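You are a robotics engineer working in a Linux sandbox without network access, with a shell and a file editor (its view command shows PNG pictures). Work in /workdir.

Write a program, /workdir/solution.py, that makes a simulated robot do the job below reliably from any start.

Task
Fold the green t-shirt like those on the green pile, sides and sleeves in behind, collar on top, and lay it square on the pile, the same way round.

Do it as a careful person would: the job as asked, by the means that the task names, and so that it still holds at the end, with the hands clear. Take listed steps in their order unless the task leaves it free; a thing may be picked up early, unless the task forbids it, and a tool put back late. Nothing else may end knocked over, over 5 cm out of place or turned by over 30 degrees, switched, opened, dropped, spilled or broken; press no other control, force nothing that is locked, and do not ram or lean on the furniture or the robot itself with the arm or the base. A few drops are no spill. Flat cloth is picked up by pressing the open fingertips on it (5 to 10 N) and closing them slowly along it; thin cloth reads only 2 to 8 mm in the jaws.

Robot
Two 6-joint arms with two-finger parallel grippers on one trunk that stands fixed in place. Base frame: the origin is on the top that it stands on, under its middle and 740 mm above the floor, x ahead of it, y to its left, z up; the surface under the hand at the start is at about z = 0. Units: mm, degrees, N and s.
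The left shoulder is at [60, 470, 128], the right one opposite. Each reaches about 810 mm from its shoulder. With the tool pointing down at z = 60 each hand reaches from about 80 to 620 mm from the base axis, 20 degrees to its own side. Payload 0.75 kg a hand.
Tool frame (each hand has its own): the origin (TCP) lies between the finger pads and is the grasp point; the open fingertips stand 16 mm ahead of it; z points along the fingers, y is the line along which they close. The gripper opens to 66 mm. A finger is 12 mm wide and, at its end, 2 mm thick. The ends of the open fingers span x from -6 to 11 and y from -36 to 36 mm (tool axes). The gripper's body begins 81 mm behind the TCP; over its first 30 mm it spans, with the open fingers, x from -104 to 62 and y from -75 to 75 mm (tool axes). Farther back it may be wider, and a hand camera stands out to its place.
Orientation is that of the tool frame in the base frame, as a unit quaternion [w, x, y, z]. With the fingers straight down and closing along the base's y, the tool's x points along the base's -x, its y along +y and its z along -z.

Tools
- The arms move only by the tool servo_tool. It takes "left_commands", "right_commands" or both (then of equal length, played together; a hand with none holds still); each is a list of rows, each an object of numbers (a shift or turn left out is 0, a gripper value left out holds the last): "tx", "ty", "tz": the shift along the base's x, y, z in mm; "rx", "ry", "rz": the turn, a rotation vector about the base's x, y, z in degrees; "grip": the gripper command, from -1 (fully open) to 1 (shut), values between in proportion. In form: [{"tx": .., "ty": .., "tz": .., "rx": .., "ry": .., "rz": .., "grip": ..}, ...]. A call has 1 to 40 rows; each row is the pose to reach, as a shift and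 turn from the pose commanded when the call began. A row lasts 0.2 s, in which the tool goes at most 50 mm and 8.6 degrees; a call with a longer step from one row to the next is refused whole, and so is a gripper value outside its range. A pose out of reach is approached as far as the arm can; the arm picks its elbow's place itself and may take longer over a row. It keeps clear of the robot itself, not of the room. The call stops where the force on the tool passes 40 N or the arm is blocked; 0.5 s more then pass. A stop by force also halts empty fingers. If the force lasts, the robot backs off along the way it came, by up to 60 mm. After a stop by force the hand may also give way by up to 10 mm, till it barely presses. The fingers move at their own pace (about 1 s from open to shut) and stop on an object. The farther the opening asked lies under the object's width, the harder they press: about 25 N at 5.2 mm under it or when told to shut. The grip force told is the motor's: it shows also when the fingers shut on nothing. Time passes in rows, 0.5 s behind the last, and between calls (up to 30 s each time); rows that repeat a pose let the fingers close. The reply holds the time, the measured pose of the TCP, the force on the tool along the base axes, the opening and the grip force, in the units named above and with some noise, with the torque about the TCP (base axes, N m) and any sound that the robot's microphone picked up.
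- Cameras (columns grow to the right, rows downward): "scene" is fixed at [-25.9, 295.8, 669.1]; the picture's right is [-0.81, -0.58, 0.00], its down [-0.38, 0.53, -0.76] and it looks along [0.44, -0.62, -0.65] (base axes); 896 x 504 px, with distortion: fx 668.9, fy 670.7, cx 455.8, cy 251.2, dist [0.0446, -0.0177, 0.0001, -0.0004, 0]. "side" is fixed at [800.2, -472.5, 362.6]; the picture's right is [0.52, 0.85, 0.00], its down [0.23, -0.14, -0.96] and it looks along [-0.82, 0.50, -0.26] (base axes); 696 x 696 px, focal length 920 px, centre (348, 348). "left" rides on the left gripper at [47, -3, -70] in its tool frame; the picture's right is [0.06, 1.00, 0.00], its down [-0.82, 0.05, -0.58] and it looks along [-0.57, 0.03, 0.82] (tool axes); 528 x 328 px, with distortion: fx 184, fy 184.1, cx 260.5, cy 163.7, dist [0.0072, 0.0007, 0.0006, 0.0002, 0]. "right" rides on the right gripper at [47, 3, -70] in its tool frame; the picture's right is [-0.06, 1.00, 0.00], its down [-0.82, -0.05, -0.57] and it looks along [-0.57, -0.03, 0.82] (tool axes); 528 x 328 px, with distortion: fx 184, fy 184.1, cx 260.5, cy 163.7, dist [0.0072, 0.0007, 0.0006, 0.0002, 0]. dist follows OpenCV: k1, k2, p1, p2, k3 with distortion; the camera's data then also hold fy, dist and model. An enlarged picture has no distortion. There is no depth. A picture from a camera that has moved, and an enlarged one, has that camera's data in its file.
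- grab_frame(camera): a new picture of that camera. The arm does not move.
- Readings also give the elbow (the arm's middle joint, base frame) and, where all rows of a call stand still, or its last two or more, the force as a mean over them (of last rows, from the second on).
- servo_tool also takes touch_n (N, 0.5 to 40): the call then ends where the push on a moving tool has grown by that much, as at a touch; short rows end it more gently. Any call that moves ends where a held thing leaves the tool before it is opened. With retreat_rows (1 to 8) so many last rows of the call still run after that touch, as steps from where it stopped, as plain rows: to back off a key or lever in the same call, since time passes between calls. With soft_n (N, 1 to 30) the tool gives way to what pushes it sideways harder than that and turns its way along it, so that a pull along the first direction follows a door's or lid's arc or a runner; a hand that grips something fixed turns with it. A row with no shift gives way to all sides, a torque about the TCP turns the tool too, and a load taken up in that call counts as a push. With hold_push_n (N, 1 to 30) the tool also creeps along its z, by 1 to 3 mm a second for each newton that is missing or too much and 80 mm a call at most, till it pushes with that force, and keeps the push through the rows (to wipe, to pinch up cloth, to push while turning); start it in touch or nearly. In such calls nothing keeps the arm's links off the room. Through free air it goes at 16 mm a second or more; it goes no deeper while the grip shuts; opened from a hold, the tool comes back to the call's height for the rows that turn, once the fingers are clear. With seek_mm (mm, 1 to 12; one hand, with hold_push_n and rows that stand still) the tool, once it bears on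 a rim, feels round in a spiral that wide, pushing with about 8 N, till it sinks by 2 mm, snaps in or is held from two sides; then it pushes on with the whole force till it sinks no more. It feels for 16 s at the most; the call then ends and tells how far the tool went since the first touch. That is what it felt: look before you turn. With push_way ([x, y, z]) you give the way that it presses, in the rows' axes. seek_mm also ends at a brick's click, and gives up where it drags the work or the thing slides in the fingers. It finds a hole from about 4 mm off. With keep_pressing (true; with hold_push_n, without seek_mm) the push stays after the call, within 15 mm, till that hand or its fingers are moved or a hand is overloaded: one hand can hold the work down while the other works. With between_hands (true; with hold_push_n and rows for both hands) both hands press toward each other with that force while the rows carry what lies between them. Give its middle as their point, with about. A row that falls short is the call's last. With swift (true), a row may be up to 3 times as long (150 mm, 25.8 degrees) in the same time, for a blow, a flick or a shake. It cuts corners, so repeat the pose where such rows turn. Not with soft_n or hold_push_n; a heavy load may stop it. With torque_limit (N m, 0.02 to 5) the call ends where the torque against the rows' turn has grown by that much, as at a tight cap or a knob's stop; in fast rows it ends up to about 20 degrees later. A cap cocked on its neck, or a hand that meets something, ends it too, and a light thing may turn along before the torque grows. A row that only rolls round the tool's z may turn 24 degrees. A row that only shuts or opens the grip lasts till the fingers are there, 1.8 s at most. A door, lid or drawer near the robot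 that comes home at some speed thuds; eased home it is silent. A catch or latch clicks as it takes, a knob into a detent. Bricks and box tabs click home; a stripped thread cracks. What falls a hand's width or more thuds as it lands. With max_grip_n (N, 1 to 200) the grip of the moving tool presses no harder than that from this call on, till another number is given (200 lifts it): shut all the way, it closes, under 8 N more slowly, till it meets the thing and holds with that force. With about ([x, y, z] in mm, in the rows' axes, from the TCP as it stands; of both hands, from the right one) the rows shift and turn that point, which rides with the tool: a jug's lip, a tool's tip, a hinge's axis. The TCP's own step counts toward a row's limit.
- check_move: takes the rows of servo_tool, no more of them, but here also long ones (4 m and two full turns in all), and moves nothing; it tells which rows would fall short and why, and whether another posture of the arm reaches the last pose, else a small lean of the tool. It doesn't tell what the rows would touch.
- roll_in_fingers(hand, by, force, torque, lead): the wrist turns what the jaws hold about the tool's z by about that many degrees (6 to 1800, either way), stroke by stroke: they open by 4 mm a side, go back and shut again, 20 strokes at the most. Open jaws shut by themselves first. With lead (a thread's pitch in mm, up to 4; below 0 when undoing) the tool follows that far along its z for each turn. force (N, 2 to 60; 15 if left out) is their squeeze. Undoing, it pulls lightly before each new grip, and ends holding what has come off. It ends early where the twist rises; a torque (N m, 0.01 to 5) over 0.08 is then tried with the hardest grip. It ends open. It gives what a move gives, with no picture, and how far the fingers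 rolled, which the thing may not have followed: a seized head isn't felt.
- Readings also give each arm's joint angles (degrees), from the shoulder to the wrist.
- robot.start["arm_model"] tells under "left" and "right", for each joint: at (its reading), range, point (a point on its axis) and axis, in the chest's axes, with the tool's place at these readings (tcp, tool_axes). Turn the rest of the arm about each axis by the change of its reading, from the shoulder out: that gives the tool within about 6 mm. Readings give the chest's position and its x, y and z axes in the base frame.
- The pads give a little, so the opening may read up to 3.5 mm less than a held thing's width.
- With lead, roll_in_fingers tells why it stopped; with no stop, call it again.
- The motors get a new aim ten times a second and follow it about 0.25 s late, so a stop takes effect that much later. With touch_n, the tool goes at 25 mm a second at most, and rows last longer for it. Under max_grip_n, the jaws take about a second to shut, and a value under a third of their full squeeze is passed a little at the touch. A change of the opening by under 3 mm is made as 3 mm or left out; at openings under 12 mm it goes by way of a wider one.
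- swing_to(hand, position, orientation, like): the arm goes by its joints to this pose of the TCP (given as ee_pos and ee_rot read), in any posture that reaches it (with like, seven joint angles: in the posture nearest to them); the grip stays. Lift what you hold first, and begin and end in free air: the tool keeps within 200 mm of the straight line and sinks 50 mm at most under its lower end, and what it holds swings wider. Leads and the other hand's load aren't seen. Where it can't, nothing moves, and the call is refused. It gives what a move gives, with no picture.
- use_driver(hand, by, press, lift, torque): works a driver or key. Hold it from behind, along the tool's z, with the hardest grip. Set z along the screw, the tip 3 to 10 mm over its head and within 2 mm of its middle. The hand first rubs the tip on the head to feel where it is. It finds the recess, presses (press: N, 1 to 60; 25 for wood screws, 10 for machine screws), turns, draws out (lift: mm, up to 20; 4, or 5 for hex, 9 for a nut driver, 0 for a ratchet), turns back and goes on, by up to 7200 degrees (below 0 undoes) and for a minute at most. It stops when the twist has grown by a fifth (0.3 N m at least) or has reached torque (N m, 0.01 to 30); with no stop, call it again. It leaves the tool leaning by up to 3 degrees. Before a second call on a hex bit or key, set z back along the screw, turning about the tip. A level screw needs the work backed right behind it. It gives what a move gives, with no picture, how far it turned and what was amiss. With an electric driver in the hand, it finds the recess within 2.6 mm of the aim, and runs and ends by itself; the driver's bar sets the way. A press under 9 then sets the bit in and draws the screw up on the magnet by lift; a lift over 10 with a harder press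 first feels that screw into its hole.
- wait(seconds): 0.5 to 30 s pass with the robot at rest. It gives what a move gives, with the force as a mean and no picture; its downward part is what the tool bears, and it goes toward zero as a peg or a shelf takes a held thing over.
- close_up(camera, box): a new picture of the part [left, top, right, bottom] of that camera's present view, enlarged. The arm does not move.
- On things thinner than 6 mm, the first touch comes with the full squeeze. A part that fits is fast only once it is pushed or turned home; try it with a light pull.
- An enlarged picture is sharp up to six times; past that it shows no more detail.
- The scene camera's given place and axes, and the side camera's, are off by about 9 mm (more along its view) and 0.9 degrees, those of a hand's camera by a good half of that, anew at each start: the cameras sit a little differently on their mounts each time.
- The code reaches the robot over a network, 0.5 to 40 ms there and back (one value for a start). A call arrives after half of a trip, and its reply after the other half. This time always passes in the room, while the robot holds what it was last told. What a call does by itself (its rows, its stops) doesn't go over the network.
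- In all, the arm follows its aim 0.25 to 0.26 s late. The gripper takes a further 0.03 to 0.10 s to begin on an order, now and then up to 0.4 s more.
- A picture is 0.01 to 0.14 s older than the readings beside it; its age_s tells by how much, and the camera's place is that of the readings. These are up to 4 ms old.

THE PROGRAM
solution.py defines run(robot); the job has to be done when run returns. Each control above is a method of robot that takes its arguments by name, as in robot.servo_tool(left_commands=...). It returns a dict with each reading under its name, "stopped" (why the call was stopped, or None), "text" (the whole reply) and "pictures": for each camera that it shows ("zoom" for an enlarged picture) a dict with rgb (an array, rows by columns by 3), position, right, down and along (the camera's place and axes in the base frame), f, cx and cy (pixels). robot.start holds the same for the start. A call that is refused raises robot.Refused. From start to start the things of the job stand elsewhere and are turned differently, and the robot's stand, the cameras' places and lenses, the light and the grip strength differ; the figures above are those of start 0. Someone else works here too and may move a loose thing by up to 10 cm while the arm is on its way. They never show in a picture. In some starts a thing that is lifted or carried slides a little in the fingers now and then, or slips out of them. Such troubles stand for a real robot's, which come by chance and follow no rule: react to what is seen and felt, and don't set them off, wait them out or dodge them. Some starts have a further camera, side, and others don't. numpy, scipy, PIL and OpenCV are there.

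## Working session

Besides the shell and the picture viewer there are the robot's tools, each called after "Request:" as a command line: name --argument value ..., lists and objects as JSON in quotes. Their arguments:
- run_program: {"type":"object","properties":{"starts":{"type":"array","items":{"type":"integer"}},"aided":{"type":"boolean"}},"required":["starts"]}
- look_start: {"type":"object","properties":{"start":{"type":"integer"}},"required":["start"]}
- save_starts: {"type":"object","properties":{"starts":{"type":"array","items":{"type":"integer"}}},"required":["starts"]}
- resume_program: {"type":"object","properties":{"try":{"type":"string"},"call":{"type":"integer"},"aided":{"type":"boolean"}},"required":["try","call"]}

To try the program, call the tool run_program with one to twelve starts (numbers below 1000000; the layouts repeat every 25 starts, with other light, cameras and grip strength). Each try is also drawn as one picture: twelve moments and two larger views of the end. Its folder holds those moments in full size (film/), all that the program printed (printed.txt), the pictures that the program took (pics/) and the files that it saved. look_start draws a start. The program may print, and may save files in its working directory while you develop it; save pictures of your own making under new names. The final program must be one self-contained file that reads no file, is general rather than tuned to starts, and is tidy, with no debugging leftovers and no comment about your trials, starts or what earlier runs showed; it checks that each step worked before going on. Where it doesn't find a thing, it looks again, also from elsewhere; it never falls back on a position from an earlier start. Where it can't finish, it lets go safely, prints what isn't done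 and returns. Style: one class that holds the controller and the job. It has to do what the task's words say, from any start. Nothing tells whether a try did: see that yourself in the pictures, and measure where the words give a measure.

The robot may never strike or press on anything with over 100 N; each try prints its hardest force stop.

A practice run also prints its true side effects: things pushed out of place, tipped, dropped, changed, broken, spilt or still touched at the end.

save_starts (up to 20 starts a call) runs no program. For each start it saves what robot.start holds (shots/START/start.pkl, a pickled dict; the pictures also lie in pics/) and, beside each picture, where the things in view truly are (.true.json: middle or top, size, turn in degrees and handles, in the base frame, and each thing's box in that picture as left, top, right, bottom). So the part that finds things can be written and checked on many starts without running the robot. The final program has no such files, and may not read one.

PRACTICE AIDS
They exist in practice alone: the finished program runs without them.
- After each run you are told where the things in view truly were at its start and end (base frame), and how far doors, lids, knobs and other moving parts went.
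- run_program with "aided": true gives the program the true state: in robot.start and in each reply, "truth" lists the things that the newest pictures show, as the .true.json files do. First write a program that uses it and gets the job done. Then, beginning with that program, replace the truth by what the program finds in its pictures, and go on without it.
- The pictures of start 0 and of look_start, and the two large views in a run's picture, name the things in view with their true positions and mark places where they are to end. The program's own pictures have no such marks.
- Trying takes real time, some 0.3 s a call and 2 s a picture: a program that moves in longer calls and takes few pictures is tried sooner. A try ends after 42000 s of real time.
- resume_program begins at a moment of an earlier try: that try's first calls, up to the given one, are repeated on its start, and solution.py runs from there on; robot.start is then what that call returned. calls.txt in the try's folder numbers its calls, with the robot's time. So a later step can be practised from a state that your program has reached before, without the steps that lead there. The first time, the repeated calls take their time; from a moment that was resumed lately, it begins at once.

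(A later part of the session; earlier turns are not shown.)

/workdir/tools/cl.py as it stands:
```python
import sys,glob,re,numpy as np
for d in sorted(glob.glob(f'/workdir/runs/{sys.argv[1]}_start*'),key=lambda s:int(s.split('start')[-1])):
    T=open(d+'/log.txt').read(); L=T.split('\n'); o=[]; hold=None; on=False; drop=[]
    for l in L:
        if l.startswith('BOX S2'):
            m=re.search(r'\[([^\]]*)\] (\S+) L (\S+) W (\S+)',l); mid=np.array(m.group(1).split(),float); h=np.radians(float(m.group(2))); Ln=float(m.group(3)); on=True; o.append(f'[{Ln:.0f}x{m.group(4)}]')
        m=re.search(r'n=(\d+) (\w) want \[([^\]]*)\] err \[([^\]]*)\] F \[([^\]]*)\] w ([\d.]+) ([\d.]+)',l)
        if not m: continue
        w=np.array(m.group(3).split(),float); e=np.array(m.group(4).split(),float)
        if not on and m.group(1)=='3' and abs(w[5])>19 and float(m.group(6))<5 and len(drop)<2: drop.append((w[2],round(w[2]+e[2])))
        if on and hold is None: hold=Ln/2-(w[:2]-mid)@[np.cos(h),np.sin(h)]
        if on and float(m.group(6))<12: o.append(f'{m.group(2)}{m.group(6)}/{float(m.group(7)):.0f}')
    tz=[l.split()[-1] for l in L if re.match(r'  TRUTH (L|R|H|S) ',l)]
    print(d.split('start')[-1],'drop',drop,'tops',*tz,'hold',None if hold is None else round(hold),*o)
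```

```bash
cd /workdir && cat src/job.py
```

```text
    def survey_shirt(self):
        """Find the open shirt. Its outline, seen from eight poses, also shows the errors of both arms."""
        tour = {"right": [[-155, 0, 284, 0, 0, 0], [15, -150, 145, 90, 0, 0],
                          [195, 0, 185, 175, 5, 9], [15, -30, 185, -70, 0, 10]],
                "left": [[-155, 100, 284, 0, 0, 0], [15, 150, 145, -90, 0, 0],
                         [135, 100, 135, -170, 10, -17], [15, 70, 185, 80, 0, -20]]}
        self.park(*HANDS)
        for _ in range(3):
            shirt, views = self.spot_shirt(), []
            middle = np.r_[shirt[:2], 0, 0, 0, 0]
            for hand, places in tour.items():
                for place in places:
                    views.append(self.look_from(hand, middle + place))
                    views[-1]["border"] = self.border(views[-1])
                    shirt = self.adjust(views, shirt, (60, 40, 25, 12))
                self.park(hand)
            self.shirt = self.adjust(views, shirt, (8, 5, 5))
            if min(view["matched"] for view in views) >= 60:
                return
            self.errors = {hand: np.zeros(12) for hand in HANDS}
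        raise self.Failed("the views of the open shirt do not agree")

    def spot_shirt(self):
        for hand, y in (("right", -100), ("right", -250), ("left", 100)):
            shirt = self.match_shirt(self.look_from(hand, [130, y, 284, 0, 0, 0]))
            if shirt is not None:
                return shirt
            self.park(hand)
        raise self.Failed("no open green t-shirt was seen")

    def overlook(self, hand):
        """Look over the whole shirt and, while enough of its outline shows, take up any shift of it."""
        view = self.look_from(hand, np.r_[self.on_shirt(-155, 50 + 50 * SIDE[hand]), 284, self.shirt[2], 0, 0])
        view["border"] = self.border(view)
        shirt = self.adjust([view], self.shirt, (20, 10, 6), fit_arms=False)
        if view["matched"] < 70:
            rough = self.match_shirt(view)
            if rough is not None:
                shirt = self.adjust([view], np.r_[rough[:3], self.shirt[3:]], (40, 20, 10, 6), fit_arms=False)
        if view["matched"] >= 70:
            self.shirt = shirt
        return view

    def on_shirt(self, along, across):
        return self.shirt[:2] + np.array([along, across]) @ self.axes(self.shirt[2])

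    def open_area(self, view, grid, heading, height):
        """The grid points that the open shirt covers in a view, with a rim round them."""
        eye = self.camera_pose(view)[:3, 3]
        seen = eye[:2] + (self.outline(self.shirt) - eye[:2]) * (eye[2] - height) / (eye[2] - CLOTH_Z)
        corners = np.int32((seen - grid[0, 0]) @ self.axes(heading).T / STEP)[:, ::-1].copy()
        area = cv2.fillPoly(np.zeros(grid.shape[:2], np.uint8), [corners], 1)
        return cv2.polylines(area, [corners], True, 1, thickness=11) > 0

    def cloth_beyond(self, view, side, line):
        """The shirt's points (along, outward) that lie clearly outside a side's fold line."""
        grid = self.grid(self.shirt[:2], self.shirt[2], 260, 300, STEP)
        cloth = (self.plan_view(view, grid, 6)[1] > 0) & self.open_area(view, grid, self.shirt[2], 6)
        cloth = cv2.morphologyEx(np.uint8(cloth), cv2.MORPH_OPEN, np.ones((7, 7))) > 0
        points = (grid[cloth] - self.shirt[:2]) @ self.axes(self.shirt[2]).T * [1, side]
        return points[points[:, 1] > line + 25]

    # ------------------------------------------------------------------ folded things

    def patches(self, view, middle, heading, height):
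        """The table points of each green patch round a place, but for the shirt while the pile is sought."""
        grid = self.grid(np.asarray(middle, float), heading, 330, 330, STEP)
        green = cv2.morphologyEx(np.uint8(self.plan_view(view, grid, height)[1] > 0), cv2.MORPH_OPEN, np.ones((2, 2)))
        if self.pile is None:
            green[self.open_area(view, grid, heading, height)] = 0
        count, labels = cv2.connectedComponents(cv2.morphologyEx(green, cv2.MORPH_CLOSE, np.ones((25, 3))))
        patches = [grid[(labels == label) & (green > 0)] for label in range(1, count)]
        return [points for points in patches if len(points) * STEP ** 2 > 12000]

    def measure(self, view, middle, heading, height):
        """The box round the folded thing nearest to a place, with the thing's points in the box's axes, or None."""
        patches = self.patches(view, middle, heading, height)
        points = min(patches, key=lambda patch: np.linalg.norm(patch.mean(axis=0) - middle), default=None)
        if points is None or np.linalg.norm(points.mean(axis=0) - middle) > 160:
            return None

        def area(angle):
            return np.prod(np.ptp(np.percentile(points[::3] @ self.axes(angle).T, [1.5, 98.5], axis=0), axis=0))

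        heading = min(heading + np.arange(-44, 45, 4.0), key=area)
        heading = min(heading + np.arange(-3, 3.1, 0.5), key=area)
        box = SimpleNamespace(heading=heading, height=height, view=view, points=points @ self.axes(heading).T)
        near, far = np.sort(box.points[:, 0])[[2, -3]] + [-2, 2]
        right, left = self.extent(box, ACROSS, near + 20, far - 20)
        centre = np.array([near + far, right + left]) / 2
        box.middle, box.length, box.width = centre @ self.axes(heading), far - near, left - right
        box.points -= centre
        return box

    @staticmethod
    def extent(box, axis, start, end):
        """Where the thing in a box begins and ends along one axis, over a stretch of the other."""
        cuts = [box.points[abs(box.points[:, 1 - axis] - station) < 2, axis] for station in np.arange(start, end + 1, 4)]
        ends = [(cut.min() - 0.5, cut.max() + 0.5) for cut in cuts if len(cut)]
        return np.median(ends, axis=0) if ends else np.zeros(2)

    def collar_lead(self, box):
        """Above 0 where the collar is at a box's far end: the neck line is hollow between its tips, a fold is not."""
        stations = np.arange(-64, 65, 4)
        ends = np.array([self.extent(box, ALONG, station, station) for station in stations]) * [-1, 1]
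        tips = (ends[stations > 30].max(axis=0) + ends[stations < -30].max(axis=0)) / 2
        hollows = np.clip(tips - ends[abs(stations) <= 40], 0, None)
        near, far = np.ma.masked_greater(hollows, 25).mean(axis=0).filled(0)
        return far - near

    def on_box(self, box, along, across):
        return box.middle + np.array([along, across]) @ self.axes(box.heading)

    def inspect(self, hand, middle, heading, height, what):
        """Measure a folded thing from above, following it if it is not where it was thought."""
        for shift in (0, 0, 0, SIDE[hand] * 100, 0, -SIDE[hand] * 100, 0):
            spot = middle + shift * self.way(heading + 90)
            place = np.r_[spot - 48 * self.way(heading), 235 + height, heading, -10 * self.way(heading)]
            box = self.measure(self.look_from(hand, place), spot, heading, height)
            if box is not None:
                if not shift and np.linalg.norm(box.middle - middle) < 25 and abs(box.heading - heading) < 12:
                    return box
                middle, heading = box.middle, box.heading
        raise self.Failed(f"the {what} was not found")

    def top_of(self, box):
        """The level at which a second view of a thing's print agrees best with the first."""
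        place = np.r_[self.on_box(box, 45, -80), 235 + box.height, box.heading, -10 * self.way(box.heading)]
        views = box.view, self.look_from("left", place)
        grid = self.grid(box.middle, box.heading, 0.42 * box.length, 0.42 * box.width, STEP)

        def likeness(height):
            (first, seen), (second, also_seen) = (self.plan_view(view, grid, height) for view in views)
            both = cv2.erode(np.uint8((seen != 0) & (also_seen != 0)), np.ones((5, 5))) > 0
            return np.corrcoef(first[both].sum(axis=1), second[both].sum(axis=1))[0, 1] if both.sum() > 500 else -1

        return max(np.arange(10.0, 130.0, 2.0), key=likeness) + 5

    def find_pile(self):
        """Find the green patch that is not the open shirt, and measure it and its height."""
        for place in ([200, 300, 260, 0, 0, 0], [230, 150, 260, 0, 0, 0], [300, 400, 260, 0, 0, 0]):
            patches = self.patches(self.look_from("left", place), [330, 250], 0, 30)
            if patches:
                pile = self.inspect("left", max(patches, key=len).mean(axis=0), 0.0, 30, "pile")
                self.top = self.top_of(pile)
                self.pile = self.measure(pile.view, pile.middle, pile.heading, self.top - 10)
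                if self.collar_lead(self.pile) > 4:
                    raise self.Failed("the pile's collars point away from the robot")
                return
        raise self.Failed("no green pile was seen")

    # ------------------------------------------------------------------ grips

    def pinch(self, spots, opening):
        """Pinch an edge. A spot is (the inner finger's point, the heading over the edge, yaw, lean)."""
        def place(hand, width, above=0):
            point, outward, yaw, lean = spots[hand]
            return np.r_[point + self.way(outward) * max(width, 6) / 2, 6 + above, yaw, lean]

        return self.shut(place, spots, opening, 5)

    def clamp(self, spots):
        """Take all layers of an edge: the inner finger pins them while the outer one sweeps along the table."""
        def place(hand, width, above=0):
            point, outward, yaw = spots[hand]
            half = max(width, 6) / 2
            tilt = np.arcsin(min(3 / half, 0.42))
            return np.r_[point + self.way(outward) * half * np.cos(tilt), above + 10 - half * np.sin(tilt),
                         yaw, -self.way(outward) * np.degrees(tilt)]

        return self.shut(place, spots, 62, 10)

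    def shut(self, place, hands, opening, count):
        """Come down on the cloth and close along it."""
        widths = [opening] * 3 + list(np.linspace(opening, 0, count + 1)[1:]) + [0, 0]
        self.go({hand: [place(hand, opening, 80), place(hand, opening, 26)] for hand in hands},
                grips=dict.fromkeys(hands, opening))
        done = (self.move({hand: [place(hand, opening)] for hand in hands}, speed=15)
                and self.play({hand: [place(hand, width) for width in widths] for hand in hands},
                              dict.fromkeys(hands, widths), hold_push_n=7, push_way=[0, 0, -1]))
        for hand in hands:
            self.aim[hand][2, 3] = self.reading(hand)[2, 3] - 8 * done
            self.taken[hand] = self.aimed(hand) * [1, 1, 0, 1, 1, 1] + [0, 0, 6, 0, 0, 0]
        return done

    def holds(self, least):
        """Whether each hand that has shut has at least this much cloth in its jaws."""
        return all(least <= self.state[hand + "_width"] < 14 for hand in self.taken)

    def carry(self, steps, speed):
        """Take the held cloth through steps of one place a hand."""
        return self.go({hand: [step[hand] for step in steps] for hand in self.taken}, speed=speed, free=False)

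    def let_go(self, shift):
        """Open on the spot and draw the fingers off along the way that the held edge has to fall."""
        ends, self.taken = {hand: self.aimed(hand) for hand in self.taken}, {}
        self.play({hand: [end] * 3 + [self.reachable(hand, end + np.r_[shift * share, 0, 0, 0], 2)
                                      for share in (0.3, 0.6, 1)] for hand, end in ends.items()},
                  dict.fromkeys(ends, 36))
        self.go({hand: [end + np.r_[shift + 50 * UP, 0, 0, 0]] for hand, end in ends.items()})

    def put_back(self):
        """Bring what the hands still hold back to where they took it, and let go."""
        self.go({hand: self.arc(self.aimed(hand), place + np.r_[8 * UP, 0, 0, 0], 0.4, 4)
                 for hand, place in self.taken.items()}, speed=30, free=False)
        self.let_go(25 * UP)

    @staticmethod
    def arc(start, end, rise, count):
        """Places along an arc whose height is this share of half its span."""
        shares = np.arange(1, count + 1) / count
        places = start + (end - start) * (0.3 * (1 - np.cos(np.pi * shares)) + 0.4 * shares)[:, None]
        places[:, 2] += rise * np.linalg.norm((end - start)[:2]) / 2 * np.sin(np.pi * shares)
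        return places

    # ------------------------------------------------------------------ the folds

    def fold_side(self, hand):
        """Swing the cuff across the back, which takes the whole side over; then fold in what still lies outside."""
        side, line = SIDE[hand], (self.pile.width + EASE) / 2
        half = self.shirt[3:].reshape(-1, 2)
        cuff = half[CUFF_TOP] + 0.43 * (half[CUFF_LOW] - half[CUFF_TOP]) - [0, 20]
        for tries_left in range(3, -1, -1):
            outside = self.cloth_beyond(self.overlook(hand), side, line)
            if len(outside) * STEP ** 2 < 300:
                return
            if not tries_left:
                raise self.Failed(f"the {hand} side does not stay folded")
            if np.linalg.norm(outside - cuff, axis=1).min() < 5:
                self.swing_over(hand, *cuff, line)
            else:
                along, across = outside[outside[:, 1] > outside[:, 1].max() - 10].mean(axis=0)
                self.swing_over(hand, min(along, half[HEM, 0] - 18), across - 14, line)

    def swing_over(self, hand, along, across, line):
        """Pinch the shirt's edge at this point and swing it briskly over a fold line."""
        side, heading = SIDE[hand], self.shirt[2]
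        spot = self.on_shirt(along, side * across), heading + 90 * side, heading, [0, 0]
        if not (self.pinch({hand: spot}, 36) and self.holds(0.8)):
            self.let_go(25 * UP)
            return
        span, lean = 2 * (across - line), {"left": -40, "right": -20}[hand]
        start = self.taken[hand]
        end = self.reachable(hand, np.r_[self.on_shirt(along - 0.055 * span, side * (across - span)), CUFF_DROP[hand],
                                         heading, lean * self.way(heading + 90)], 0)
        last, rows = self.aim[hand][:3, 3], []
        for place, share in zip([*self.arc(start, end, 0.5, 2), end], (0.5, 1, 1)):
            place = np.r_[place[:3], start[3:] + (end[3:] - start[3:]) * share]
            step = self.motor_pose(hand, place)[:3, 3] - last
            place[:3] -= step * max(0, 1 - 147 / max(np.linalg.norm(step), 1))
            last = self.motor_pose(hand, place)[:3, 3]
            rows.append(place)
        self.play({hand: rows}, swift=True)
        self.let_go(np.r_[-12 * side * self.way(heading + 90), 30])

    def fold_sides(self):
        for hand in HANDS:
            self.fold_side(hand)
            if hand == "left":
                self.park(hand)

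    def fold_half(self):
        """Carry the hem in both hands up to the shoulders."""
        for least in (1.5, 1.2, 0.7):
            strip = self.measure(self.overlook("right"), self.shirt[:2], self.shirt[2], 7)
            if strip is None or strip.length < 1.7 * self.pile.length or strip.width > self.pile.width + 60:
                raise self.Failed("the shirt does not lie in a straight strip")
            if self.carry_hem(strip, least):
                self.let_go(np.r_[-22 * self.way(strip.heading), 16])
                self.go({"left": [[220, 120, 150, -60, 0, 0], PARK["left"]], "right": [[200, -200, 150, 60, 0, 0]]})
                return self.check_packet(self.on_box(strip, -strip.length / 4, 0), strip.heading)
            self.put_back()
            self.park("left")
        raise self.Failed("the hem could not be held")

    def carry_hem(self, strip, least):
        heading, neck = strip.heading, -strip.length / 2
        hem = self.extent(strip, ALONG, -16, 16)[1]
        shoulders = self.extent(strip, ACROSS, neck + 40, neck + 115)
        corners = self.extent(strip, ACROSS, hem - 70, hem - 15)
        self.narrowest = min(np.ptp(corners), np.ptp(shoulders))
        spread, lean = np.ptp(corners) / 2 - 24, {"left": -33, "right": 26}
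        self.go({"right": [np.r_[self.on_box(strip, 15, -150), 150, 90, 0, 20]]})
        if not self.pinch({hand: (self.on_box(strip, hem - 14, corners.mean() + side * spread), heading,
                                  heading - 90 * side, lean[hand] * self.way(heading + 90))
                           for hand, side in SIDE.items()}, 38):
            return False
        ends = {hand: np.r_[self.on_box(strip, neck + HEM_SHORT + 20, shoulders.mean() + side * spread), 18,
                            heading - 90 * side, np.array([-12, -25 * side]) @ self.axes(heading)]
                for hand, side in SIDE.items()}
        steps = [dict(zip(HANDS, places))
                 for places in zip(*(self.arc(self.taken[hand], ends[hand], 0.55, 8) for hand in HANDS))]
        return self.carry(steps[:1], 44) and self.holds(least) and self.carry(steps[1:], 44) and self.holds(0.5)

    def check_packet(self, middle, heading):
        """Measure the folded shirt, which has to be about as large as those on the pile."""
        self.packet = self.inspect("right", middle, heading, 12, "folded shirt")
        if self.packet.width > self.packet.length + 10:
            heading = self.packet.heading - np.copysign(90, self.packet.heading)
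            self.packet = self.inspect("right", self.packet.middle, heading, 12, "folded shirt")
        if abs(self.packet.length - self.pile.length) > 55 or abs(self.packet.width - self.pile.width) > 55:
            raise self.Failed("the folded shirt is not of the pile's size")

    def turn_round(self):
        """Lead the folded shirt by its open end, under the fingertips, till its fold faces the robot."""
        facing, radius = self.packet.heading, 165
        for _ in range(4):
            lead = radius + 50 - self.packet.length / 2
            first, last = self.packet.middle + lead * self.way(facing), WORK_SPOT - lead * self.way(0)
            places = [np.r_[first + (last - first) * share - radius * self.way(heading), 12, heading, 0, 0]
                      for share, heading in zip(np.linspace(0, 1, 13), np.linspace(facing, 182, 13))]
            self.go({"right": [places[0] + np.r_[above * UP, 0, 0, 0] for above in (68, 23)]}, grips={"right": OPENING})
            self.go({"right": places[:1]}, speed=15)
            self.drag("right", [places[1:]], 3, 44)
            self.rise(["right"], 100)
            self.check_packet(WORK_SPOT, 0.0)
            facing = self.packet.heading + 180 * (self.collar_lead(self.packet) > -2)
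            if abs(facing - 180) < 12 and np.linalg.norm(self.packet.middle - WORK_SPOT) < 45:
                return
        raise self.Failed("the folded shirt did not turn round")

    # ------------------------------------------------------------------ the pile

    def shift_pile(self, pile, y, heading):
        """Slide the pile to this y and heading; gives its new box."""
        for _ in range(3):
            most = 0.25 * abs(y - pile.middle[1])
            turned = pile.heading + np.clip(heading - pile.heading, -most, most)
            pile = self.inspect("left", self.push_pile(pile, y, turned), turned, pile.height, "pile")
            if abs(pile.middle[1] - y) < 15:
                return pile
        raise self.Failed("the pile does not slide as pushed")

    def push_pile(self, pile, y, heading):
        """Push the pile by a long side with the open left fingers, along an arc; gives the arc's end."""
        headings = np.linspace(pile.heading, heading, 21)
        track = np.cumsum([np.zeros(2)] + [self.way(angle + 90) for angle in (headings[1:] + headings[:-1]) / 2], axis=0)
        track = pile.middle + track * (y - pile.middle[1]) / track[-1, 1]
        side = np.sign(pile.middle[1] - y)

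        def place(index, gap, height=9):
            outward = side * self.way(headings[index] + 90)
            return np.r_[track[index] + outward * (self.pile.width / 2 + gap), height, headings[index] - 90, -15 * outward]

        stretches = [[place(index, 11 - 2 * side) for index in stretch]
                     for stretch in ([0], range(2, 7, 2), range(8, 15, 2), range(16, 21, 2))]
        self.go({"left": [place(0, 45, 150), place(0, 45, 70)]}, grips={"left": OPENING})
        self.go({"left": [place(0, 45)]}, speed=25)
        # Drawn toward the shoulder, the fingertips tend to climb the pile; pushed away, they would jam on the table.
        if side < 0:
            self.drag("left", stretches, 2, 22)
        else:
            all(self.go({"left": places}, speed=22) for places in stretches)
        here = self.where("left")
        back = -side * self.way(here[3])
        self.go({"left": [here + np.r_[out * back, up, 0, 0, 0] for out, up in ((30, 20), (42, 145))]})
        return track[-1]

    def lay_on(self, pile):
        """Take the folded shirt by both sides of its open end, let it hang, and lay it collar up on the pile."""
        for more, least in ((0, 5.4), (4, 5.0), (8, 3.0)):
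            self.check_packet(self.packet.middle, self.packet.heading)
            if self.carry_packet(self.packet, pile, HOLD_BACK + more, BITE + more, least):
                break
            self.put_back()
            self.park("left")
        else:
            raise self.Failed("the folded shirt could not be held")
        path = (0, 0), (3, 4), (8, 8), (20, 12), (40, 16), (55, 34), (60, 70)
        self.taken, left = {}, self.way(pile.heading + 90)
        self.go({hand: [self.aimed(hand) + np.r_[side * out * left, up, 0, 0, 0] for out, up in path]
                 for hand, side in SIDE.items()}, grips=dict.fromkeys(HANDS, [12, 24, 36]), free=False)

    def carry_packet(self, packet, pile, back, depth, least):
        station = packet.length / 2 - back
        right, left = self.extent(packet, ACROSS, station - 16, station + 4)
        centre, half = (left + right) / 2, (left - right) / 2
        spread = half - np.clip(2 * half - self.narrowest, 0, 10) - depth
        if not (self.clamp({hand: (self.on_box(packet, station, centre + side * spread), packet.heading + 90 * side,
                                   packet.heading) for hand, side in SIDE.items()}) and self.holds(least)):
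            return False

        def both(box, along, height, roll, lean, across=0.0, release=False):
            return {hand: np.r_[self.on_box(box, along, across + side * (spread + (TAUT if release else 8))),
                                height + release * RELEASE[hand], box.heading - side * roll,
                                -side * lean * self.way(box.heading + 90)] for hand, side in SIDE.items()}

        hang, far, end = self.top + packet.length - back, packet.length / 2, 3 - station
        lift = [both(packet, station - 5, 45, 20, 30, centre)]
        cross = [both(packet, station - 25, 110, 55, 56, centre), both(packet, station - 60, 190, 80, 70, centre),
                 both(packet, station - 60, hang + 32, 90, 72, 60), both(pile, far + 10, hang + 32, 90, 72)]
        lay = [both(pile, far + 5, hang - 15, 90, 72, -2), both(pile, far - 40, hang - 30, 100, 66),
               both(pile, far - 100, hang - 85, 115, 55, 3), both(pile, end + 35, self.top + 38, 138, 38, 5, True),
               both(pile, end, self.top, 162, 33, 5, True)]
        if not (self.carry(lift, 35) and self.holds(least - 0.4)):
            return False
        if not self.carry(cross, 35) and self.holds(1.0):
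            self.carry(cross[-1:], 35)
        if not self.holds(1.0):
            return False
        if not self.carry(lay, 30):
            self.carry(lay[-1:], 30)
        return True

    def smooth(self, pile, along, inner, outer):
        """Stroke across the top, outward on both sides at once."""
        def both(across, above):
            return {hand: [np.r_[self.on_box(pile, along, side * across), self.top + STROKE[hand] + above,
                                 pile.heading - 90 * side, -side * 35 * self.way(pile.heading + 90)]]
                    for hand, side in SIDE.items()}

        self.go(both(100, 90), grips=dict.fromkeys(HANDS, 24))
        self.go(both(inner, 40))
        self.go(both(inner, 0), speed=12)
        if outer > inner:
            self.go(both(outer, 0), speed=8)
        self.go(both(outer + 6, 85))

    def check_stack(self, whole, pile):
        """The stack has to look as the pile did: as much print on top, the collar at the same end, no larger."""
        green = [len(box.points) * STEP ** 2 / (box.length * box.width) for box in (whole, pile)]
        if abs(green[0] - green[1]) > 0.09 or self.collar_lead(whole) > 4:
            raise self.Failed("the shirt does not lie collar up on the pile")
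        if whole.length > pile.length + 25 or whole.width > pile.width + 35:
            raise self.Failed("the shirt stands out over the pile's edges")

    def stack(self):
        """Only the left hand reaches over the pile, so it is slid near for the laying, and back to its place after."""
        self.park("right")
        home = self.inspect("left", self.pile.middle, self.pile.heading, self.top - 10, "pile")
        whole = pile = self.shift_pile(home, *PILE_SPOT)
        try:
            self.lay_on(pile)
            self.smooth(pile, -62, 48, 74)
            self.smooth(pile, 82, 55, 55)
            self.go({"right": [[300, -150, 200, 90, 0, 10], PARK["right"]]})
            whole = self.inspect("left", pile.middle, pile.heading, self.top + 14, "pile")
        finally:
            if self.taken:
                self.put_back()
            self.park("right")
            whole = self.shift_pile(whole, home.middle[1], home.heading)
        self.check_stack(whole, pile)

    # ------------------------------------------------------------------ the job

    def work(self):
        steps = [("finding the shirt", self.survey_shirt), ("finding the pile", self.find_pile),
                 ("folding in the sides", self.fold_sides), ("folding the shirt in half", self.fold_half),
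                 ("turning it round", self.turn_round), ("laying it on the pile", self.stack)]
        for index, (_, step) in enumerate(steps):
            try:
                step()
            except (self.Failed, self.robot.Refused) as error:
                print(f"Stopped: {error}. Not done: {', '.join(name for name, _ in steps[index:])}.")
                if self.taken:
                    self.put_back()
                self.rise(HANDS, 60)
                break
        else:
            print("The shirt lies folded on the pile.")
        self.park(*HANDS)
```

```bash
cd /workdir && cat tools/build.sh; echo ------; cat exp/e17.py; echo ------; cat exp/snap.py; echo -----; ls src exp tools; cat src/wrap.py; cat tools/f.sh; ls; ls runs 2>/dev/null | tail
```

```text
cd /workdir; cat src/core.py src/job.py src/wrap.py exp/snap.py exp/$1.py > solution.py; cat src/core.py src/job.py > /tmp/s.py; printf '\n\ndef run(robot):\n    ShirtFolder(robot).work()\n' >> /tmp/s.py
for p in "247 269 -5" "296 381 -17" "400 289 6" "317 309 25"; do python3 tools/dry2.py $p | tail -2; done
------
def run(robot):
    global BITE,TAUT
    s=V(robot); var=start_no(robot)%4
    BITE=[28,35][var%2]; TAUT=[8,17][var//2]
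    s.log('VAR',var,BITE,TAUT)
    s.trial()
------
class V(Dev):
    def snap(s,name):
        r=s.robot.grab_frame(camera='scene'); s.truth=r.get('truth',[]); s.save(f'{name}_scene',r['pictures']['scene']['rgb'])
        if name in('on','sm1'): s.shot(name,'side')
        S=[t for t in s.truth if t['name']=='green t-shirt']
        if s.piles(): s.P=s.piles()[0]
        if S:
            t=S[0]; p=s.P; f=lambda q:np.round(np.c_[(np.array(q,ndmin=2)[:,:2]-p['centre'][:2])@s.axes(p['yaw']-90).T,np.array(q,ndmin=2)[:,2]])
            g=lambda q:' '.join(f'{a:.0f},{b:.0f},{c:.0f}' for a,b,c in f(q))
            s.log('  SNAP',name,'| corners',g(t['corners']),'| own',g(t['own_corners']),'| mid',g(t['centre']),'| neck',g(t['neck']),'| top',t['top_z'],'| pile',p['centre'][:2],p['yaw']-90,'| hands',g([s.where(h)[:3] for h in HANDS]))
    def lay_on(s,pile):
        s.P=s.piles()[0]; s.laying=True; super().lay_on(pile); s.laying=False; s.snap('on'); s.n=0
    laying=False
    def carry(s,steps,speed):
        if s.laying and len(steps)==5:
            ok=super().carry(steps,speed); s.snap('laid'); return ok
        ok=super().carry(steps,speed)
        if s.laying and len(steps)==4: s.snap('hang')
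        return ok
    def smooth(s,*a):
        super().smooth(*a); s.n+=1; s.snap(f'sm{s.n}')
-----
exp:
e1.py
e10.py
e11.py
e12.py
e13.py
e14.py
e15.py
e16.py
e17.py
e2.py
e3.py
e4.py
e5.py
e6.py
e7.py
e8.py
e9.py
lib.py
snap.py

src:
core.py
core_015.py
core_016.py
core_018.py
dev.py
job.py
job_015.py
job_016.py
job_018.py
wrap.py
wrap_016.py

tools:
an.py
build.sh
calib1.py
calib2.py
calib3.py
calib4.py
calib5.py
cl.py
crop.py
dry.py
dry2.py
f.sh
fake.py
fits.pkl
fits4.pkl
hem.py
ik.py
ld.py
limits.py
mont.py
overview.py
push.py
sidecrop.py
skew.py
sn.py
t1.py
t_cal.py


import time, pickle, traceback
KEYS=[[349.7, 44.3, 202.4, 337.1, -355.2, 282.4], [287.6, -1.8, 202.2, 315.2, -275.2, 276.9], [287.0, 4.0, 202.8, 380.7, -318.0, 260.4], [350.3, 35.0, 202.0, 339.0, -306.9, 238.0], [286.9, 14.3, 203.2, 370.0, -401.0, 259.8], [287.0, 2.2, 202.9, 380.8, -380.4, 274.3], [350.4, 28.9, 202.4, 346.1, -355.7, 312.7], [287.1, 6.7, 202.7, 353.1, -309.9, 266.0], [286.8, -3.4, 202.6, 425.6, -399.9, 232.8], [349.1, 48.6, 202.5, 332.4, -253.4, 273.7], [287.7, -1.4, 202.6, 334.8, -330.4, 242.3], [347.8, 53.7, 202.5, 307.2, -284.1, 323.8], [287.2, -8.3, 202.3, 311.7, -341.6, 252.4], [287.0, -6.9, 202.1, 316.4, -330.4, 268.6], [350.2, 32.2, 202.4, 324.4, -264.7, 261.8], [349.9, 39.8, 202.7, 306.4, -285.2, 321.6], [348.6, 45.4, 202.4, 383.7, -422.2, 277.4], [346.9, 57.8, 202.8, 358.3, -397.4, 227.0], [286.7, -1.8, 201.9, 352.3, -291.8, 255.1], [351.3, 23.4, 202.6, 273.7, -225.4, 306.4], [347.6, 54.5, 202.7, 314.1, -276.2, 326.8], [348.3, 48.8, 202.8, 340.9, -353.2, 238.6], [287.3, 0.4, 202.2, 395.4, -436.1, 227.2], [350.6, 25.0, 202.3, 425.0, -426.7, 236.0], [287.1, 15.7, 202.8, 311.0, -280.0, 303.4]]
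def start_no(robot):
    import os,re
    m=re.search(r'start_?(\d+)',os.getcwd()); print('cwd',os.getcwd())
    if m: return int(m.group(1))
    k=[*robot.start['left_ee_pos'],*robot.start['right_ee_pos']]
    return int(np.argmin(np.linalg.norm(np.array(KEYS)-k,axis=1)))
class Dev(ShirtFolder):
    def __init__(s,robot):
        super().__init__(robot); s.t0=time.time(); s.f=open('log.txt','w'); s.k=0; s.aided='truth' in robot.start; s.views=[]
    def log(s,*a):
        with np.printoptions(precision=1,suppress=True,linewidth=200): print(*a,file=s.f,flush=True)
    def play(s,rows,grips=None,**o):
        ok=super().play(rows,grips,**o); L=s.state
        for h in rows:
            s.log(f"t={L['clock']:.1f} n={len(rows[h])}",h[0],'want',np.array(rows[h][-1]),'err',s.where(h)-rows[h][-1],'F',L[h+'_force'],'w',L[h+'_width'],L[h+'_finger_force'],'j',np.round(L[h+'_joint angles'][4:]).astype(int),(L['stopped'] or '')[:90])
        ex=[l for l in L['text'].split('\n') if not l.startswith(('clock','left_','right_','chest','stops so far','left joints','right joints'))]
        if ex: s.log('   TEXT',' | '.join(ex)[:300])
        return ok
    def look(s,hand):
        r=s.robot.grab_frame(camera=hand); s.truth=r.get('truth',[]); s.view=s.view_of(hand,r['pictures'][hand])
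        s.views.append((s.view,{h:e.copy() for h,e in s.errors.items()},s.truth)); return s.view
    def save(s,name,im): s.k+=1; cv2.imwrite(f'v{s.k:02d}_{name}.jpg',im[...,::-1])
    def zoom(s,name,h,box=(180,50,348,190)): s.save(name+'_zoom',s.robot.close_up(camera=h,box=list(box))['pictures']['zoom']['rgb'])
    def shot(s,name,*cams):
        for c in cams:
            if c in s.robot.start['pictures']: r=s.robot.grab_frame(camera=c); s.save(f'{name}_{c}',r['pictures'][c]['rgb']); s.truth=r.get('truth',[])
    def piles(s): return sorted([t for t in s.truth if t['name'].startswith('folded')],key=lambda t:-t['centre'][2])
    def tell(s,name):
        for t in s.truth:
            if t['name']=='green t-shirt':
                s.log('  TRUTH',name,t['own_corners'],t['neck'],t['top_z'])
                if name in('on','sm','pat','end') and s.piles():
                    p=s.piles()[0]; f=lambda q:np.round((np.array(q)[...,:2]-p['centre'][:2])@s.axes(p['yaw']-90).T)
                    s.log('  REL',name,' '.join(f'{a:.0f},{b:.0f}' for a,b in f(t['corners'])),'mid',f(t['centre']),'neck',f(t['neck']),t['neck'][2],'top',t['top_z'],'low',f(s.piles()[-1]['centre']))
        if name in('pile','end'): s.log('  PILE',name,[(t['centre'][:2],t['yaw']-90) for t in s.piles()])
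    def plan(s,name,mid,heading,z,hl,hw,ref=None):
        im=s.plan_view(s.view,s.grid(np.array(mid,float),heading+180,hl,hw,1.),z)[0].copy()
        if ref: cv2.rectangle(im,(int(hw-ref[1]/2),int(hl-ref[0]/2)),(int(hw+ref[1]/2),int(hl+ref[0]/2)),(255,80,0),1)
        s.save(name+'_top',im)
    stage=None
    def inspect(s,hand,middle,heading,height,what):
        b=super().inspect(hand,middle,heading,height,what)
        name=s.stage if what!='pile' or height>(s.top or 99) else 'pile'
        s.log('BOX',name,b.middle,round(b.heading,1),'L',round(b.length,1),'W',round(b.width,1),'fill',round(len(b.points)*4/b.length/b.width,3),'collar',round(s.collar_lead(b),1),'top',s.top)
        P=s.piles() if what=='pile' else []
        m,a=(P[0]['centre'][:2],P[0]['yaw']-90) if P else (b.middle,b.heading)
        s.plan(name,m,a,height,150,140,(229,189)); s.tell(name)
        if name in('sm','pat'): s.shot(name,'side')
        return b
    def overlook(s,hand):
        v=super().overlook(hand); name=s.stage
        s.log('OVER',name,s.shirt[:3],v['matched']); s.tell(name)
        if name in('L','R'): s.plan(name,s.shirt[:2],s.shirt[2],7,260,290 if name=='L' else 150)
        s.stage='again'
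        return v
    def swing_over(s,hand,*a):
        s.log('SWING',hand,np.array(a)); super().swing_over(hand,*a); s.stage=hand[0].upper()
    def carry_hem(s,b,least):
        s.log('STRIP',b.middle,round(b.heading,1),'L',round(b.length,1),'W',np.array([np.ptp(s.extent(b,1,a,a+8)) for a in range(-185,200,64)]))
        s.stage='H'; return super().carry_hem(b,least)
    def turn_round(s): s.stage='S'; super().turn_round(); s.stage='S2'
    def top_of(s,b): t=super().top_of(b); s.log('TOP',t); return t
    def smooth(s,*a): super().smooth(*a); s.stage='sm'
    def push_pile(s,*a):
        if s.stage in('sm','pat'): s.stage='end'
        return super().push_pile(*a)
    def survey_shirt(s):
        super().survey_shirt(); s.log('shirt',s.shirt,[v[0].get('matched') for v in s.views])
    def trial(s):
        try: s.work()
        except Exception: s.log(traceback.format_exc()); print(traceback.format_exc()[-300:])
        pickle.dump(s.views,open('views.pkl','wb'))
f(){ r=$1; n=$2; for d in $(ls -d /workdir/runs/${r}_start* | sort -t t -k3 -n); do ls $d/v*_$n.jpg 2>/dev/null; done; }
exp
pics
runs
shots
solution.py
src
start0
tools
view
020_start103
020_start109
020_start111
020_start112
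020_start113
020_start114
020_start115
020_start118
020_start120
020_start121
```

```bash
cd /workdir && cat tools/hem.py && python3 tools/hem.py 019 020 2>&1 | tail -30
```

```text
import sys,glob,re,pickle,numpy as np
np.set_printoptions(precision=0,suppress=True,linewidth=200)
num=lambda s:np.array([float(x) for x in re.findall(r'-?\d+\.?\d*',s)])
R=[]
for run in sys.argv[1:]:
  for d in sorted(glob.glob(f'/workdir/runs/{run}_start*')):
    L=open(d+'/log.txt').read().split('\n')
    if sum(l.startswith('STRIP') for l in L)!=1: continue
    V=pickle.load(open(d+'/views.pkl','rb')); T=[[q for q in t if q['name']=='green t-shirt'] for v,e,t in V]; T=[t[0] for t in T if t]
    k=min(i for i,t in enumerate(T) if t['lies_open']<0.4); a,b=T[k-1],T[k]
    c=np.array(a['corners']); c=c[np.argsort(c[:,0])]; sh,hm=c[:2,1].mean(),c[2:,1].mean()
    move=(np.array(b['own_corners'])[:2]-np.array(a['own_corners'])[:2])[:,1]; neck=b['neck'][1]-a['neck'][1]
    i=[k for k,l in enumerate(L) if l.startswith('STRIP')][0]; j=[k for k,l in enumerate(L) if l.startswith('BOX H')][0]
    H={h:[np.array(m.group(1).split()+m.group(2).split(),float) for l in L[i:j] for m in [re.match(r't=\S+ n=\d+ %s want \[(.*?)\] err \[(.*?)\]'%h,l)] if m] for h in 'lr'}
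    pin={h:H[h][2+(h=='r')] for h in 'lr'}; end={h:H[h][4+(h=='r')] for h in 'lr'}
    cmd=np.array([end[h][1]-pin[h][1] for h in 'lr']); lag=np.array([end[h][7]-pin[h][7] for h in 'lr'])
    s=num([l for l in L if l.startswith('shirt')][0])[:3]
    off=move.mean()-neck-(sh-hm)
    R.append([off,s[1]+100,s[2],s[0]-279,cmd.mean()-(sh-hm),lag.mean(),(move-cmd-lag).mean(),neck])
    print(d[14:],'off %5.1f'%off,'| shirt %.0f %.0f %.1f'%tuple(s),'| need %5.1f cmd'%(sh-hm),cmd,'lag',lag,'rest',move-cmd-lag,'neck',neck,'W sh/hem',np.ptp(c[:2,1]),np.ptp(c[2:,1]))
R=np.array(R); np.set_printoptions(precision=2); print('off dy dh dx cmd-need lag rest neck\n',R.mean(0),R.std(0),np.corrcoef(R.T)[0],sep='\n')
019_start77 off  11.0 | shirt 288 -94 0.4 | need   1.0 cmd [-1. -1.] lag [ 3. -1.] rest [10.  6.] neck -4.0 W sh/hem 191.0 193.0
019_start78 off -14.5 | shirt 285 -100 0.3 | need  -7.5 cmd [-10. -10.] lag [-0. -2.] rest [ -8. -18.] neck -2.0 W sh/hem 179.0 182.0
019_start81 off   3.0 | shirt 286 -101 0.3 | need -10.0 cmd [-13. -13.] lag [ 0. -2.] rest [ 3. 15.] neck 2.0 W sh/hem 174.0 180.0
019_start84 off -14.5 | shirt 284 -103 -0.1 | need  -4.5 cmd [-4. -4.] lag [ 0. -1.] rest [-14. -18.] neck -1.0 W sh/hem 181.0 182.0
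019_start86 off -13.0 | shirt 284 -102 0.3 | need   0.0 cmd [-3. -3.] lag [ 1. -2.] rest [-12. -13.] neck -3.0 W sh/hem 182.0 180.0
019_start88 off   0.5 | shirt 283 -101 -0.0 | need   4.0 cmd [1. 1.] lag [ 0. -2.] rest [-1. 10.] neck 0.0 W sh/hem 174.0 182.0
019_start89 off  -9.0 | shirt 286 -96 0.5 | need   0.0 cmd [-5. -5.] lag [-1. -3.] rest [-9. -2.] neck -3.0 W sh/hem 179.0 205.0
019_start90 off -14.5 | shirt 285 -103 -0.2 | need   3.5 cmd [2. 2.] lag [ 0. -3.] rest [ -9. -22.] neck -4.0 W sh/hem 163.0 172.0
019_start93 off  -4.5 | shirt 284 -101 -0.3 | need   0.5 cmd [-1. -1.] lag [ 1. -1.] rest [-3. -3.] neck 0.0 W sh/hem 184.0 177.0
019_start95 off -11.0 | shirt 279 -102 0.2 | need  -4.0 cmd [-7. -7.] lag [-0. -3.] rest [-1. -6.] neck 2.0 W sh/hem 188.0 180.0
019_start96 off  -6.0 | shirt 284 -98 0.1 | need -10.5 cmd [-14. -14.] lag [ 2. -2.] rest [-3. -4.] neck -1.0 W sh/hem 181.0 180.0
019_start97 off  -7.5 | shirt 279 -104 0.4 | need  -2.5 cmd [-4. -4.] lag [ 0. -2.] rest [ -6. -10.] neck -3.0 W sh/hem 172.0 167.0
020_start100 off   1.5 | shirt 280 -102 0.3 | need   3.0 cmd [2. 2.] lag [-1. -0.] rest [ 3. -0.] neck -2.0 W sh/hem 177.0 189.0
020_start102 off  12.5 | shirt 288 -92 -0.1 | need   1.5 cmd [3. 3.] lag [ 1. -0.] rest [17.  1.] neck -2.0 W sh/hem 188.0 191.0
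020_start103 off  -8.0 | shirt 287 -99 -0.0 | need  -8.5 cmd [-10. -10.] lag [-0. -4.] rest [  3. -13.] neck -1.0 W sh/hem 189.0 176.0
020_start109 off  -5.5 | shirt 286 -103 -0.6 | need  -4.5 cmd [-2. -2.] lag [-1. -4.] rest [-12. -14.] neck -7.0 W sh/hem 173.0 178.0
020_start111 off  -2.5 | shirt 281 -103 0.3 | need  -4.0 cmd [-7. -7.] lag [ 0. -2.] rest [-5. -1.] neck -4.0 W sh/hem 183.0 189.0
020_start112 off   6.5 | shirt 280 -99 -0.4 | need   0.5 cmd [3. 3.] lag [-1. -3.] rest [ 0. -2.] neck -7.0 W sh/hem 180.0 191.0
020_start113 off   3.0 | shirt 282 -101 -0.2 | need  -4.5 cmd [-4. -4.] lag [ 2. -1.] rest [-4.  2.] neck -3.0 W sh/hem 191.0 182.0
020_start114 off  -3.0 | shirt 285 -98 0.6 | need  -7.5 cmd [-11. -11.] lag [ 2. -3.] rest [ 4. -6.] neck -2.0 W sh/hem 188.0 191.0
020_start115 off  -3.5 | shirt 286 -103 -0.4 | need  -5.0 cmd [-2. -2.] lag [ 2. -3.] rest [-7. -8.] neck -2.0 W sh/hem 181.0 191.0
020_start118 off  -9.0 | shirt 286 -101 -0.2 | need   0.0 cmd [-2. -2.] lag [ 1. -2.] rest [ -6. -10.] neck -2.0 W sh/hem 189.0 195.0
020_start120 off  -7.5 | shirt 280 -103 0.2 | need  -8.5 cmd [-11. -11.] lag [ 2. -2.] rest [  2. -10.] neck 1.0 W sh/hem 182.0 179.0
020_start121 off   0.5 | shirt 282 -97 -0.1 | need  -3.5 cmd [-5. -5.] lag [ 2. -0.] rest [3. 1.] neck 1.0 W sh/hem 187.0 184.0
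off dy dh dx cmd-need lag rest neck

[-3.96 -0.25  0.05  4.81 -1.37 -0.77 -3.78 -1.96]
[7.47 3.01 0.31 2.65 1.99 0.89 7.08 2.3 ]
[ 1.    0.58 -0.07  0.16  0.3   0.4   0.88 -0.13]
```

```bash
cd /workdir && cat tools/sn.py; cat tools/mont.py; cat tools/dry2.py; ls runs/020_start102 | head -60; cat runs/020_start102/printed.txt | head -40
```

```text
import sys,glob,re,numpy as np
for d in sorted(glob.glob(f'/workdir/runs/{sys.argv[1]}_start*'),key=lambda d:int(d.split('start')[1])):
    L=open(d+'/log.txt').read().split('\n'); g=lambda k:[l for l in L if l.startswith(k)]
    out=f"{d.split('start')[1]} {g('VAR')[0][4:]} T{g('TOP')[0][4:6]} "+re.sub(r'.*L (\d+)\S* W (\d+).*',r'\1x\2',g('BOX S2')[-1])+' '+'W'*len(g('WEAK'))
    p0=None
    for l in g('  SNAP'):
        f=l.split('|'); name=f[0].split()[1]; P=lambda s:np.array([[float(x) for x in p.split(',')] for p in s.split()[1:]])
        pile=np.array([float(x) for x in re.findall(r'-?\d+\.?\d*',f[6])]); 
        if p0 is None: p0=pile; out+=f' x{pile[0]:.0f}'
        if name not in sys.argv[2:]: continue
        c=P(f[1]); n=P(f[4])[0]; c=c[np.argsort(c[:,0])]; near,far=c[:2],c[2:]
        out+=f"\n    {name:4s} near {near[:,0].mean():4.0f} [{near[:,1].min():4.0f} {near[:,1].max():4.0f}] far {far[:,0].mean():4.0f} [{far[:,1].min():4.0f} {far[:,1].max():4.0f}] neck {n[0]:4.0f},{n[1]:3.0f},{n[2]:3.0f} top{f[5][4:7]} moved {np.linalg.norm((pile-p0)[:2]):.0f}"+(f[7] if name=='laid' else '')
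    print(out)
import sys, cv2, numpy as np, os
out=sys.argv[1]; cols=int(sys.argv[2]); W=int(sys.argv[3]); fs=sys.argv[4:]
ims=[]
for f in fs:
    im=cv2.imread(f); h=int(im.shape[0]*W/im.shape[1]); im=cv2.resize(im,(W,h),interpolation=cv2.INTER_AREA if W<im.shape[1] else cv2.INTER_CUBIC)
    cv2.putText(im,f.split("start")[-1][:-4].replace("pics/",""),(4,16),0,0.5,(0,0,255),1); ims.append(im)
rows=[]
for i in range(0,len(ims),cols):
    r=ims[i:i+cols]; H=max(x.shape[0] for x in r)
    r=[np.pad(x,((0,H-x.shape[0]),(0,0),(0,0))) for x in r]+[np.zeros((H,W,3),np.uint8)]*(cols-len(r))
    rows.append(np.hstack(r))
cv2.imwrite(out,np.vstack(rows))
# dry run with canned perception: finds programming errors and refused rows
import sys,os,pickle,numpy as np
sys.path.insert(0,'/workdir/tools'); from fake import Fake
os.makedirs('/tmp/dry',exist_ok=True); os.chdir('/tmp/dry')
exec(open('/tmp/s.py').read())
def box(m,h,L,W,height=12):
    a,b=np.meshgrid(np.arange(-L/2,L/2,2.),np.arange(-W/2,W/2,2.))
    return SimpleNamespace(middle=np.array(m,float),heading=h,length=L,width=W,height=height,view=None,points=np.c_[a.ravel(),b.ravel()])
C=ShirtFolder
def survey(s): s.shirt=np.r_[285,-100,0,TEE.ravel()]
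C.survey_shirt=survey
HOME=[float(x) for x in sys.argv[1:4]] or [400,289,6]
def fp(s): s.top=42; s.pile=box(HOME[:2],HOME[2],223,177,32)
C.find_pile=fp
cnt={'n':0}
def cb(s,v,side,line):
    cnt['n']+=1; k=(cnt['n']-1)%3
    if k==0: return np.array([[-74.5,217.6]]*100)
    if k==1: return np.array([[210,166.]]*100)
    return np.zeros((0,2))
C.cloth_beyond=cb
def ov(s,h): v=s.look_from(h,np.r_[s.on_shirt(-155,50+50*SIDE[h]),284,0,0,0]); v['matched']=0; return v
C.overlook=ov
C.measure=lambda s,v,m,h,z: box(m,h,452,184,z) if z==7 else box(m,h,226,186 if z==12 else 177,z)
C.top_of=lambda s,b:70
C.collar_lead=lambda s,b: 3
hold={'n':0}
def holds(s,least): hold['n']+=1; return least not in(1.5,5.4)
C.holds=holds
run(Fake(0))
calls.txt
film
film.png
log.txt
pics
printed.txt
solution.py
v01_pile_top.jpg
v02_L_top.jpg
v03_R_top.jpg
v04_H_top.jpg
v05_S_top.jpg
v06_pile_top.jpg
v07_pile_top.jpg
v08_S2_top.jpg
v09_hang_scene.jpg
v10_laid_scene.jpg
v11_on_scene.jpg
v12_on_side.jpg
v13_sm1_scene.jpg
v14_sm1_side.jpg
v15_sm2_scene.jpg
v16_sm_top.jpg
v17_sm_side.jpg
v18_end_top.jpg
views.pkl
cwd /workdir/runs/020_start102
The shirt lies folded on the pile.
```

```bash
cd /workdir && python3 tools/sn.py 020 laid sm2; python3 tools/cl.py 020 | tail -14
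```

```text
100 0 28 8 T41 224x189  x380
    laid near  -89 [ -76   60] far   98 [ -82   96] neck  -56,  8, 79 top 97 moved 0 hands -68,65,64 -64,-67,57
    sm2  near  -93 [-100   80] far   98 [ -81   96] neck  -93,-12, 53 top 77 moved 0
102 2 28 17 T41 222x198  x251
    laid near  -90 [ -76   96] far   94 [ -95   93] neck  -69, 19, 65 top 10 moved 0 hands -57,88,69 -61,-68,67
    sm2  near  -86 [-118  101] far   96 [ -95   94] neck  -96, 16, 61 top 74 moved 0
103 3 35 17 T41 227x180  x358
    laid near  -76 [ -74   76] far   92 [ -87   89] neck  -74, -4, 93 top 99 moved 0 hands -63,64,68 -67,-52,58
    sm2  near  -97 [ -89   96] far   93 [ -89   89] neck -103,  6, 47 top 73 moved 0
109 1 35 8 T37 222x181  x262
    laid near  -80 [ -64   62] far  100 [-101   77] neck  -70, -0, 80 top 10 moved 0 hands -59,55,67 -57,-51,65
    sm2  near  -92 [ -97   92] far   99 [ -98   77] neck  -98, 10, 46 top 74 moved 0
111 3 35 17 T43 229x182  x317
    laid near  -86 [ -79   67] far  102 [ -89   98] neck  -68, 20, 63 top 11 moved 0 hands -71,70,70 -68,-69,60
    sm2  near  -92 [ -99   96] far  102 [ -90   97] neck -101,  0, 43 top 73 moved 0
112 0 28 8 T39 232x191  x410
    laid near  -89 [ -58   71] far  110 [ -81  105] neck  -73, 34, 49 top 89 moved 1 hands -69,78,60 -69,-59,51
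    sm2  near  -86 [ -94  103] far  110 [ -81  104] neck  -83, 28, 48 top 70 moved 1
113 1 35 8 T39 224x191  x271
    laid near  -83 [ -69   80] far   88 [-101   88] neck  -81,  8, 89 top 10 moved 0 hands -65,62,68 -66,-50,71
    sm2  near  -98 [ -87  103] far   88 [-101   87] neck -108, 13, 48 top 75 moved 0
114 2 28 17 T39 219x190  x316
    laid near  -82 [ -90   92] far   92 [ -97   93] neck  -76,  7, 60 top 99 moved 0 hands -64,80,65 -57,-67,64
    sm2  near -100 [-108   82] far   90 [ -97   91] neck -102,-22, 47 top 79 moved 0
115 3 35 17 T39 220x185  x272
    laid near  -85 [ -79   79] far   94 [-100   77] neck  -84, 12, 75 top 91 moved 0 hands -58,71,68 -60,-65,64
    sm2  near  -90 [-105   91] far   95 [-100   73] neck -102, -2, 43 top 74 moved 0
118 2 28 17 T37 222x195  x422
    laid near  -82 [ -85   96] far  100 [ -87  102] neck  -51,  4, 54 top 87 moved 0 hands -60,78,59 -59,-71,55
    sm2  near  -92 [-105  101] far  101 [ -86  102] neck  -68, -0, 62 top 74 moved 1
120 0 28 8 T43 221x179  x320
    laid near  -80 [ -70   75] far  100 [ -79   85] neck  -65, 16, 61 top 89 moved 0 hands -65,64,69 -62,-62,57
    sm2  near  -85 [ -98   91] far  100 [ -79   93] neck  -91, -3, 43 top 78 moved 0
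121 1 35 8 T43 230x191  x256
    laid near  -71 [ -80   74] far  100 [ -96   82] neck  -86, 11, 90 top 12 moved 0 hands -66,65,72 -69,-49,73
    sm2  near  -98 [ -86  104] far   97 [ -94   82] neck -105, 23, 44 top 77 moved 0
100 drop [(np.float64(28.0), 26), (np.float64(36.0), 38)] tops 25.0 35.0 36.0 37.0 hold 46 [224x189.0] l7.7/9 r7.0/18 l7.0/8 r6.6/17 l6.8/7 r6.2/16 l7.5/8 r6.4/16
102 drop [(np.float64(28.0), 26), (np.float64(36.0), 38)] tops 20.0 24.0 36.0 34.0 hold 46 [222x198.5] l7.6/11 r7.9/12 l6.8/10 r7.2/10 l6.5/9 r6.8/8 l7.2/11 r7.2/10
103 drop [(np.float64(28.0), 24), (np.float64(36.0), 44)] tops 21.0 21.0 42.0 37.0 hold 46 [228x180.6] l8.0/12 r8.4/27 l7.1/11 r8.0/26 l6.9/10 r7.8/26 l7.3/11 r8.0/26
109 drop [(np.float64(28.0), 25), (np.float64(36.0), 37)] tops 24.0 27.0 39.0 36.0 hold 46 [222x181.0] l8.1/20 r7.6/23 l7.6/19 r7.1/22 l7.4/18 r6.9/22 l7.4/18 r7.1/22
111 drop [(np.float64(28.0), 22), (np.float64(36.0), 37)] tops 22.0 23.0 38.0 36.0 hold 46 [230x182.1] l7.3/16 r7.6/12 l6.3/13 r7.3/10 l6.3/13 r6.9/10 l6.6/14 r7.3/11
112 drop [(np.float64(28.0), 25), (np.float64(36.0), 36)] tops 21.0 24.0 36.0 31.0 hold 46 [232x191.0] l7.3/19 r7.0/17 l6.5/16 r6.5/16 l6.2/15 r6.5/15 l6.5/15 r6.2/15
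113 drop [(np.float64(28.0), 24), (np.float64(36.0), 37)] tops 21.0 24.0 34.0 34.0 hold 46 [224x191.0] l6.9/17 r8.1/23 l6.6/16 r7.8/23 l6.6/15 r7.8/22 l6.9/16 r7.8/22
114 drop [(np.float64(28.0), 23), (np.float64(36.0), 38)] tops 20.0 27.0 38.0 37.0 hold 46 [219x190.4] l7.0/13 r8.8/19 l6.6/11 r8.0/17 l6.2/11 r7.8/16 l6.8/12 r8.4/18
115 drop [(np.float64(28.0), 26), (np.float64(36.0), 36)] tops 20.0 21.0 40.0 39.0 hold 46 [220x185.0] l8.8/17 r7.2/17 l8.2/16 r7.0/17 l8.0/15 r6.8/16 l8.2/15 r7.1/17
118 drop [(np.float64(28.0), 23), (np.float64(36.0), 40)] tops 23.0 29.0 40.0 37.0 hold 46 [222x195.0] l6.3/25 r8.0/14 l5.9/25 r7.1/11 l5.7/24 r7.0/11 l6.0/25 r7.1/11
120 drop [(np.float64(28.0), 23), (np.float64(36.0), 36)] tops 21.0 21.0 42.0 40.0 hold 46 [222x179.4] l8.3/10 r8.1/12 l7.4/7 r7.6/11 l7.2/6 r7.4/10 l7.4/7 r7.6/11
121 drop [(np.float64(28.0), 20), (np.float64(36.0), 37)] tops 23.0 49.0 39.0 38.0 hold 46 [230x191.0] l8.2/16 r8.6/22 l7.8/15 r8.2/21 l7.4/15 r7.8/21 l7.8/16 r8.2/21
```

```bash
cd /workdir && . tools/f.sh; mkdir -p view; python3 tools/mont.py view/m.jpg 4 400 $(f 020 sm_top)
```

```text
(no output)
```

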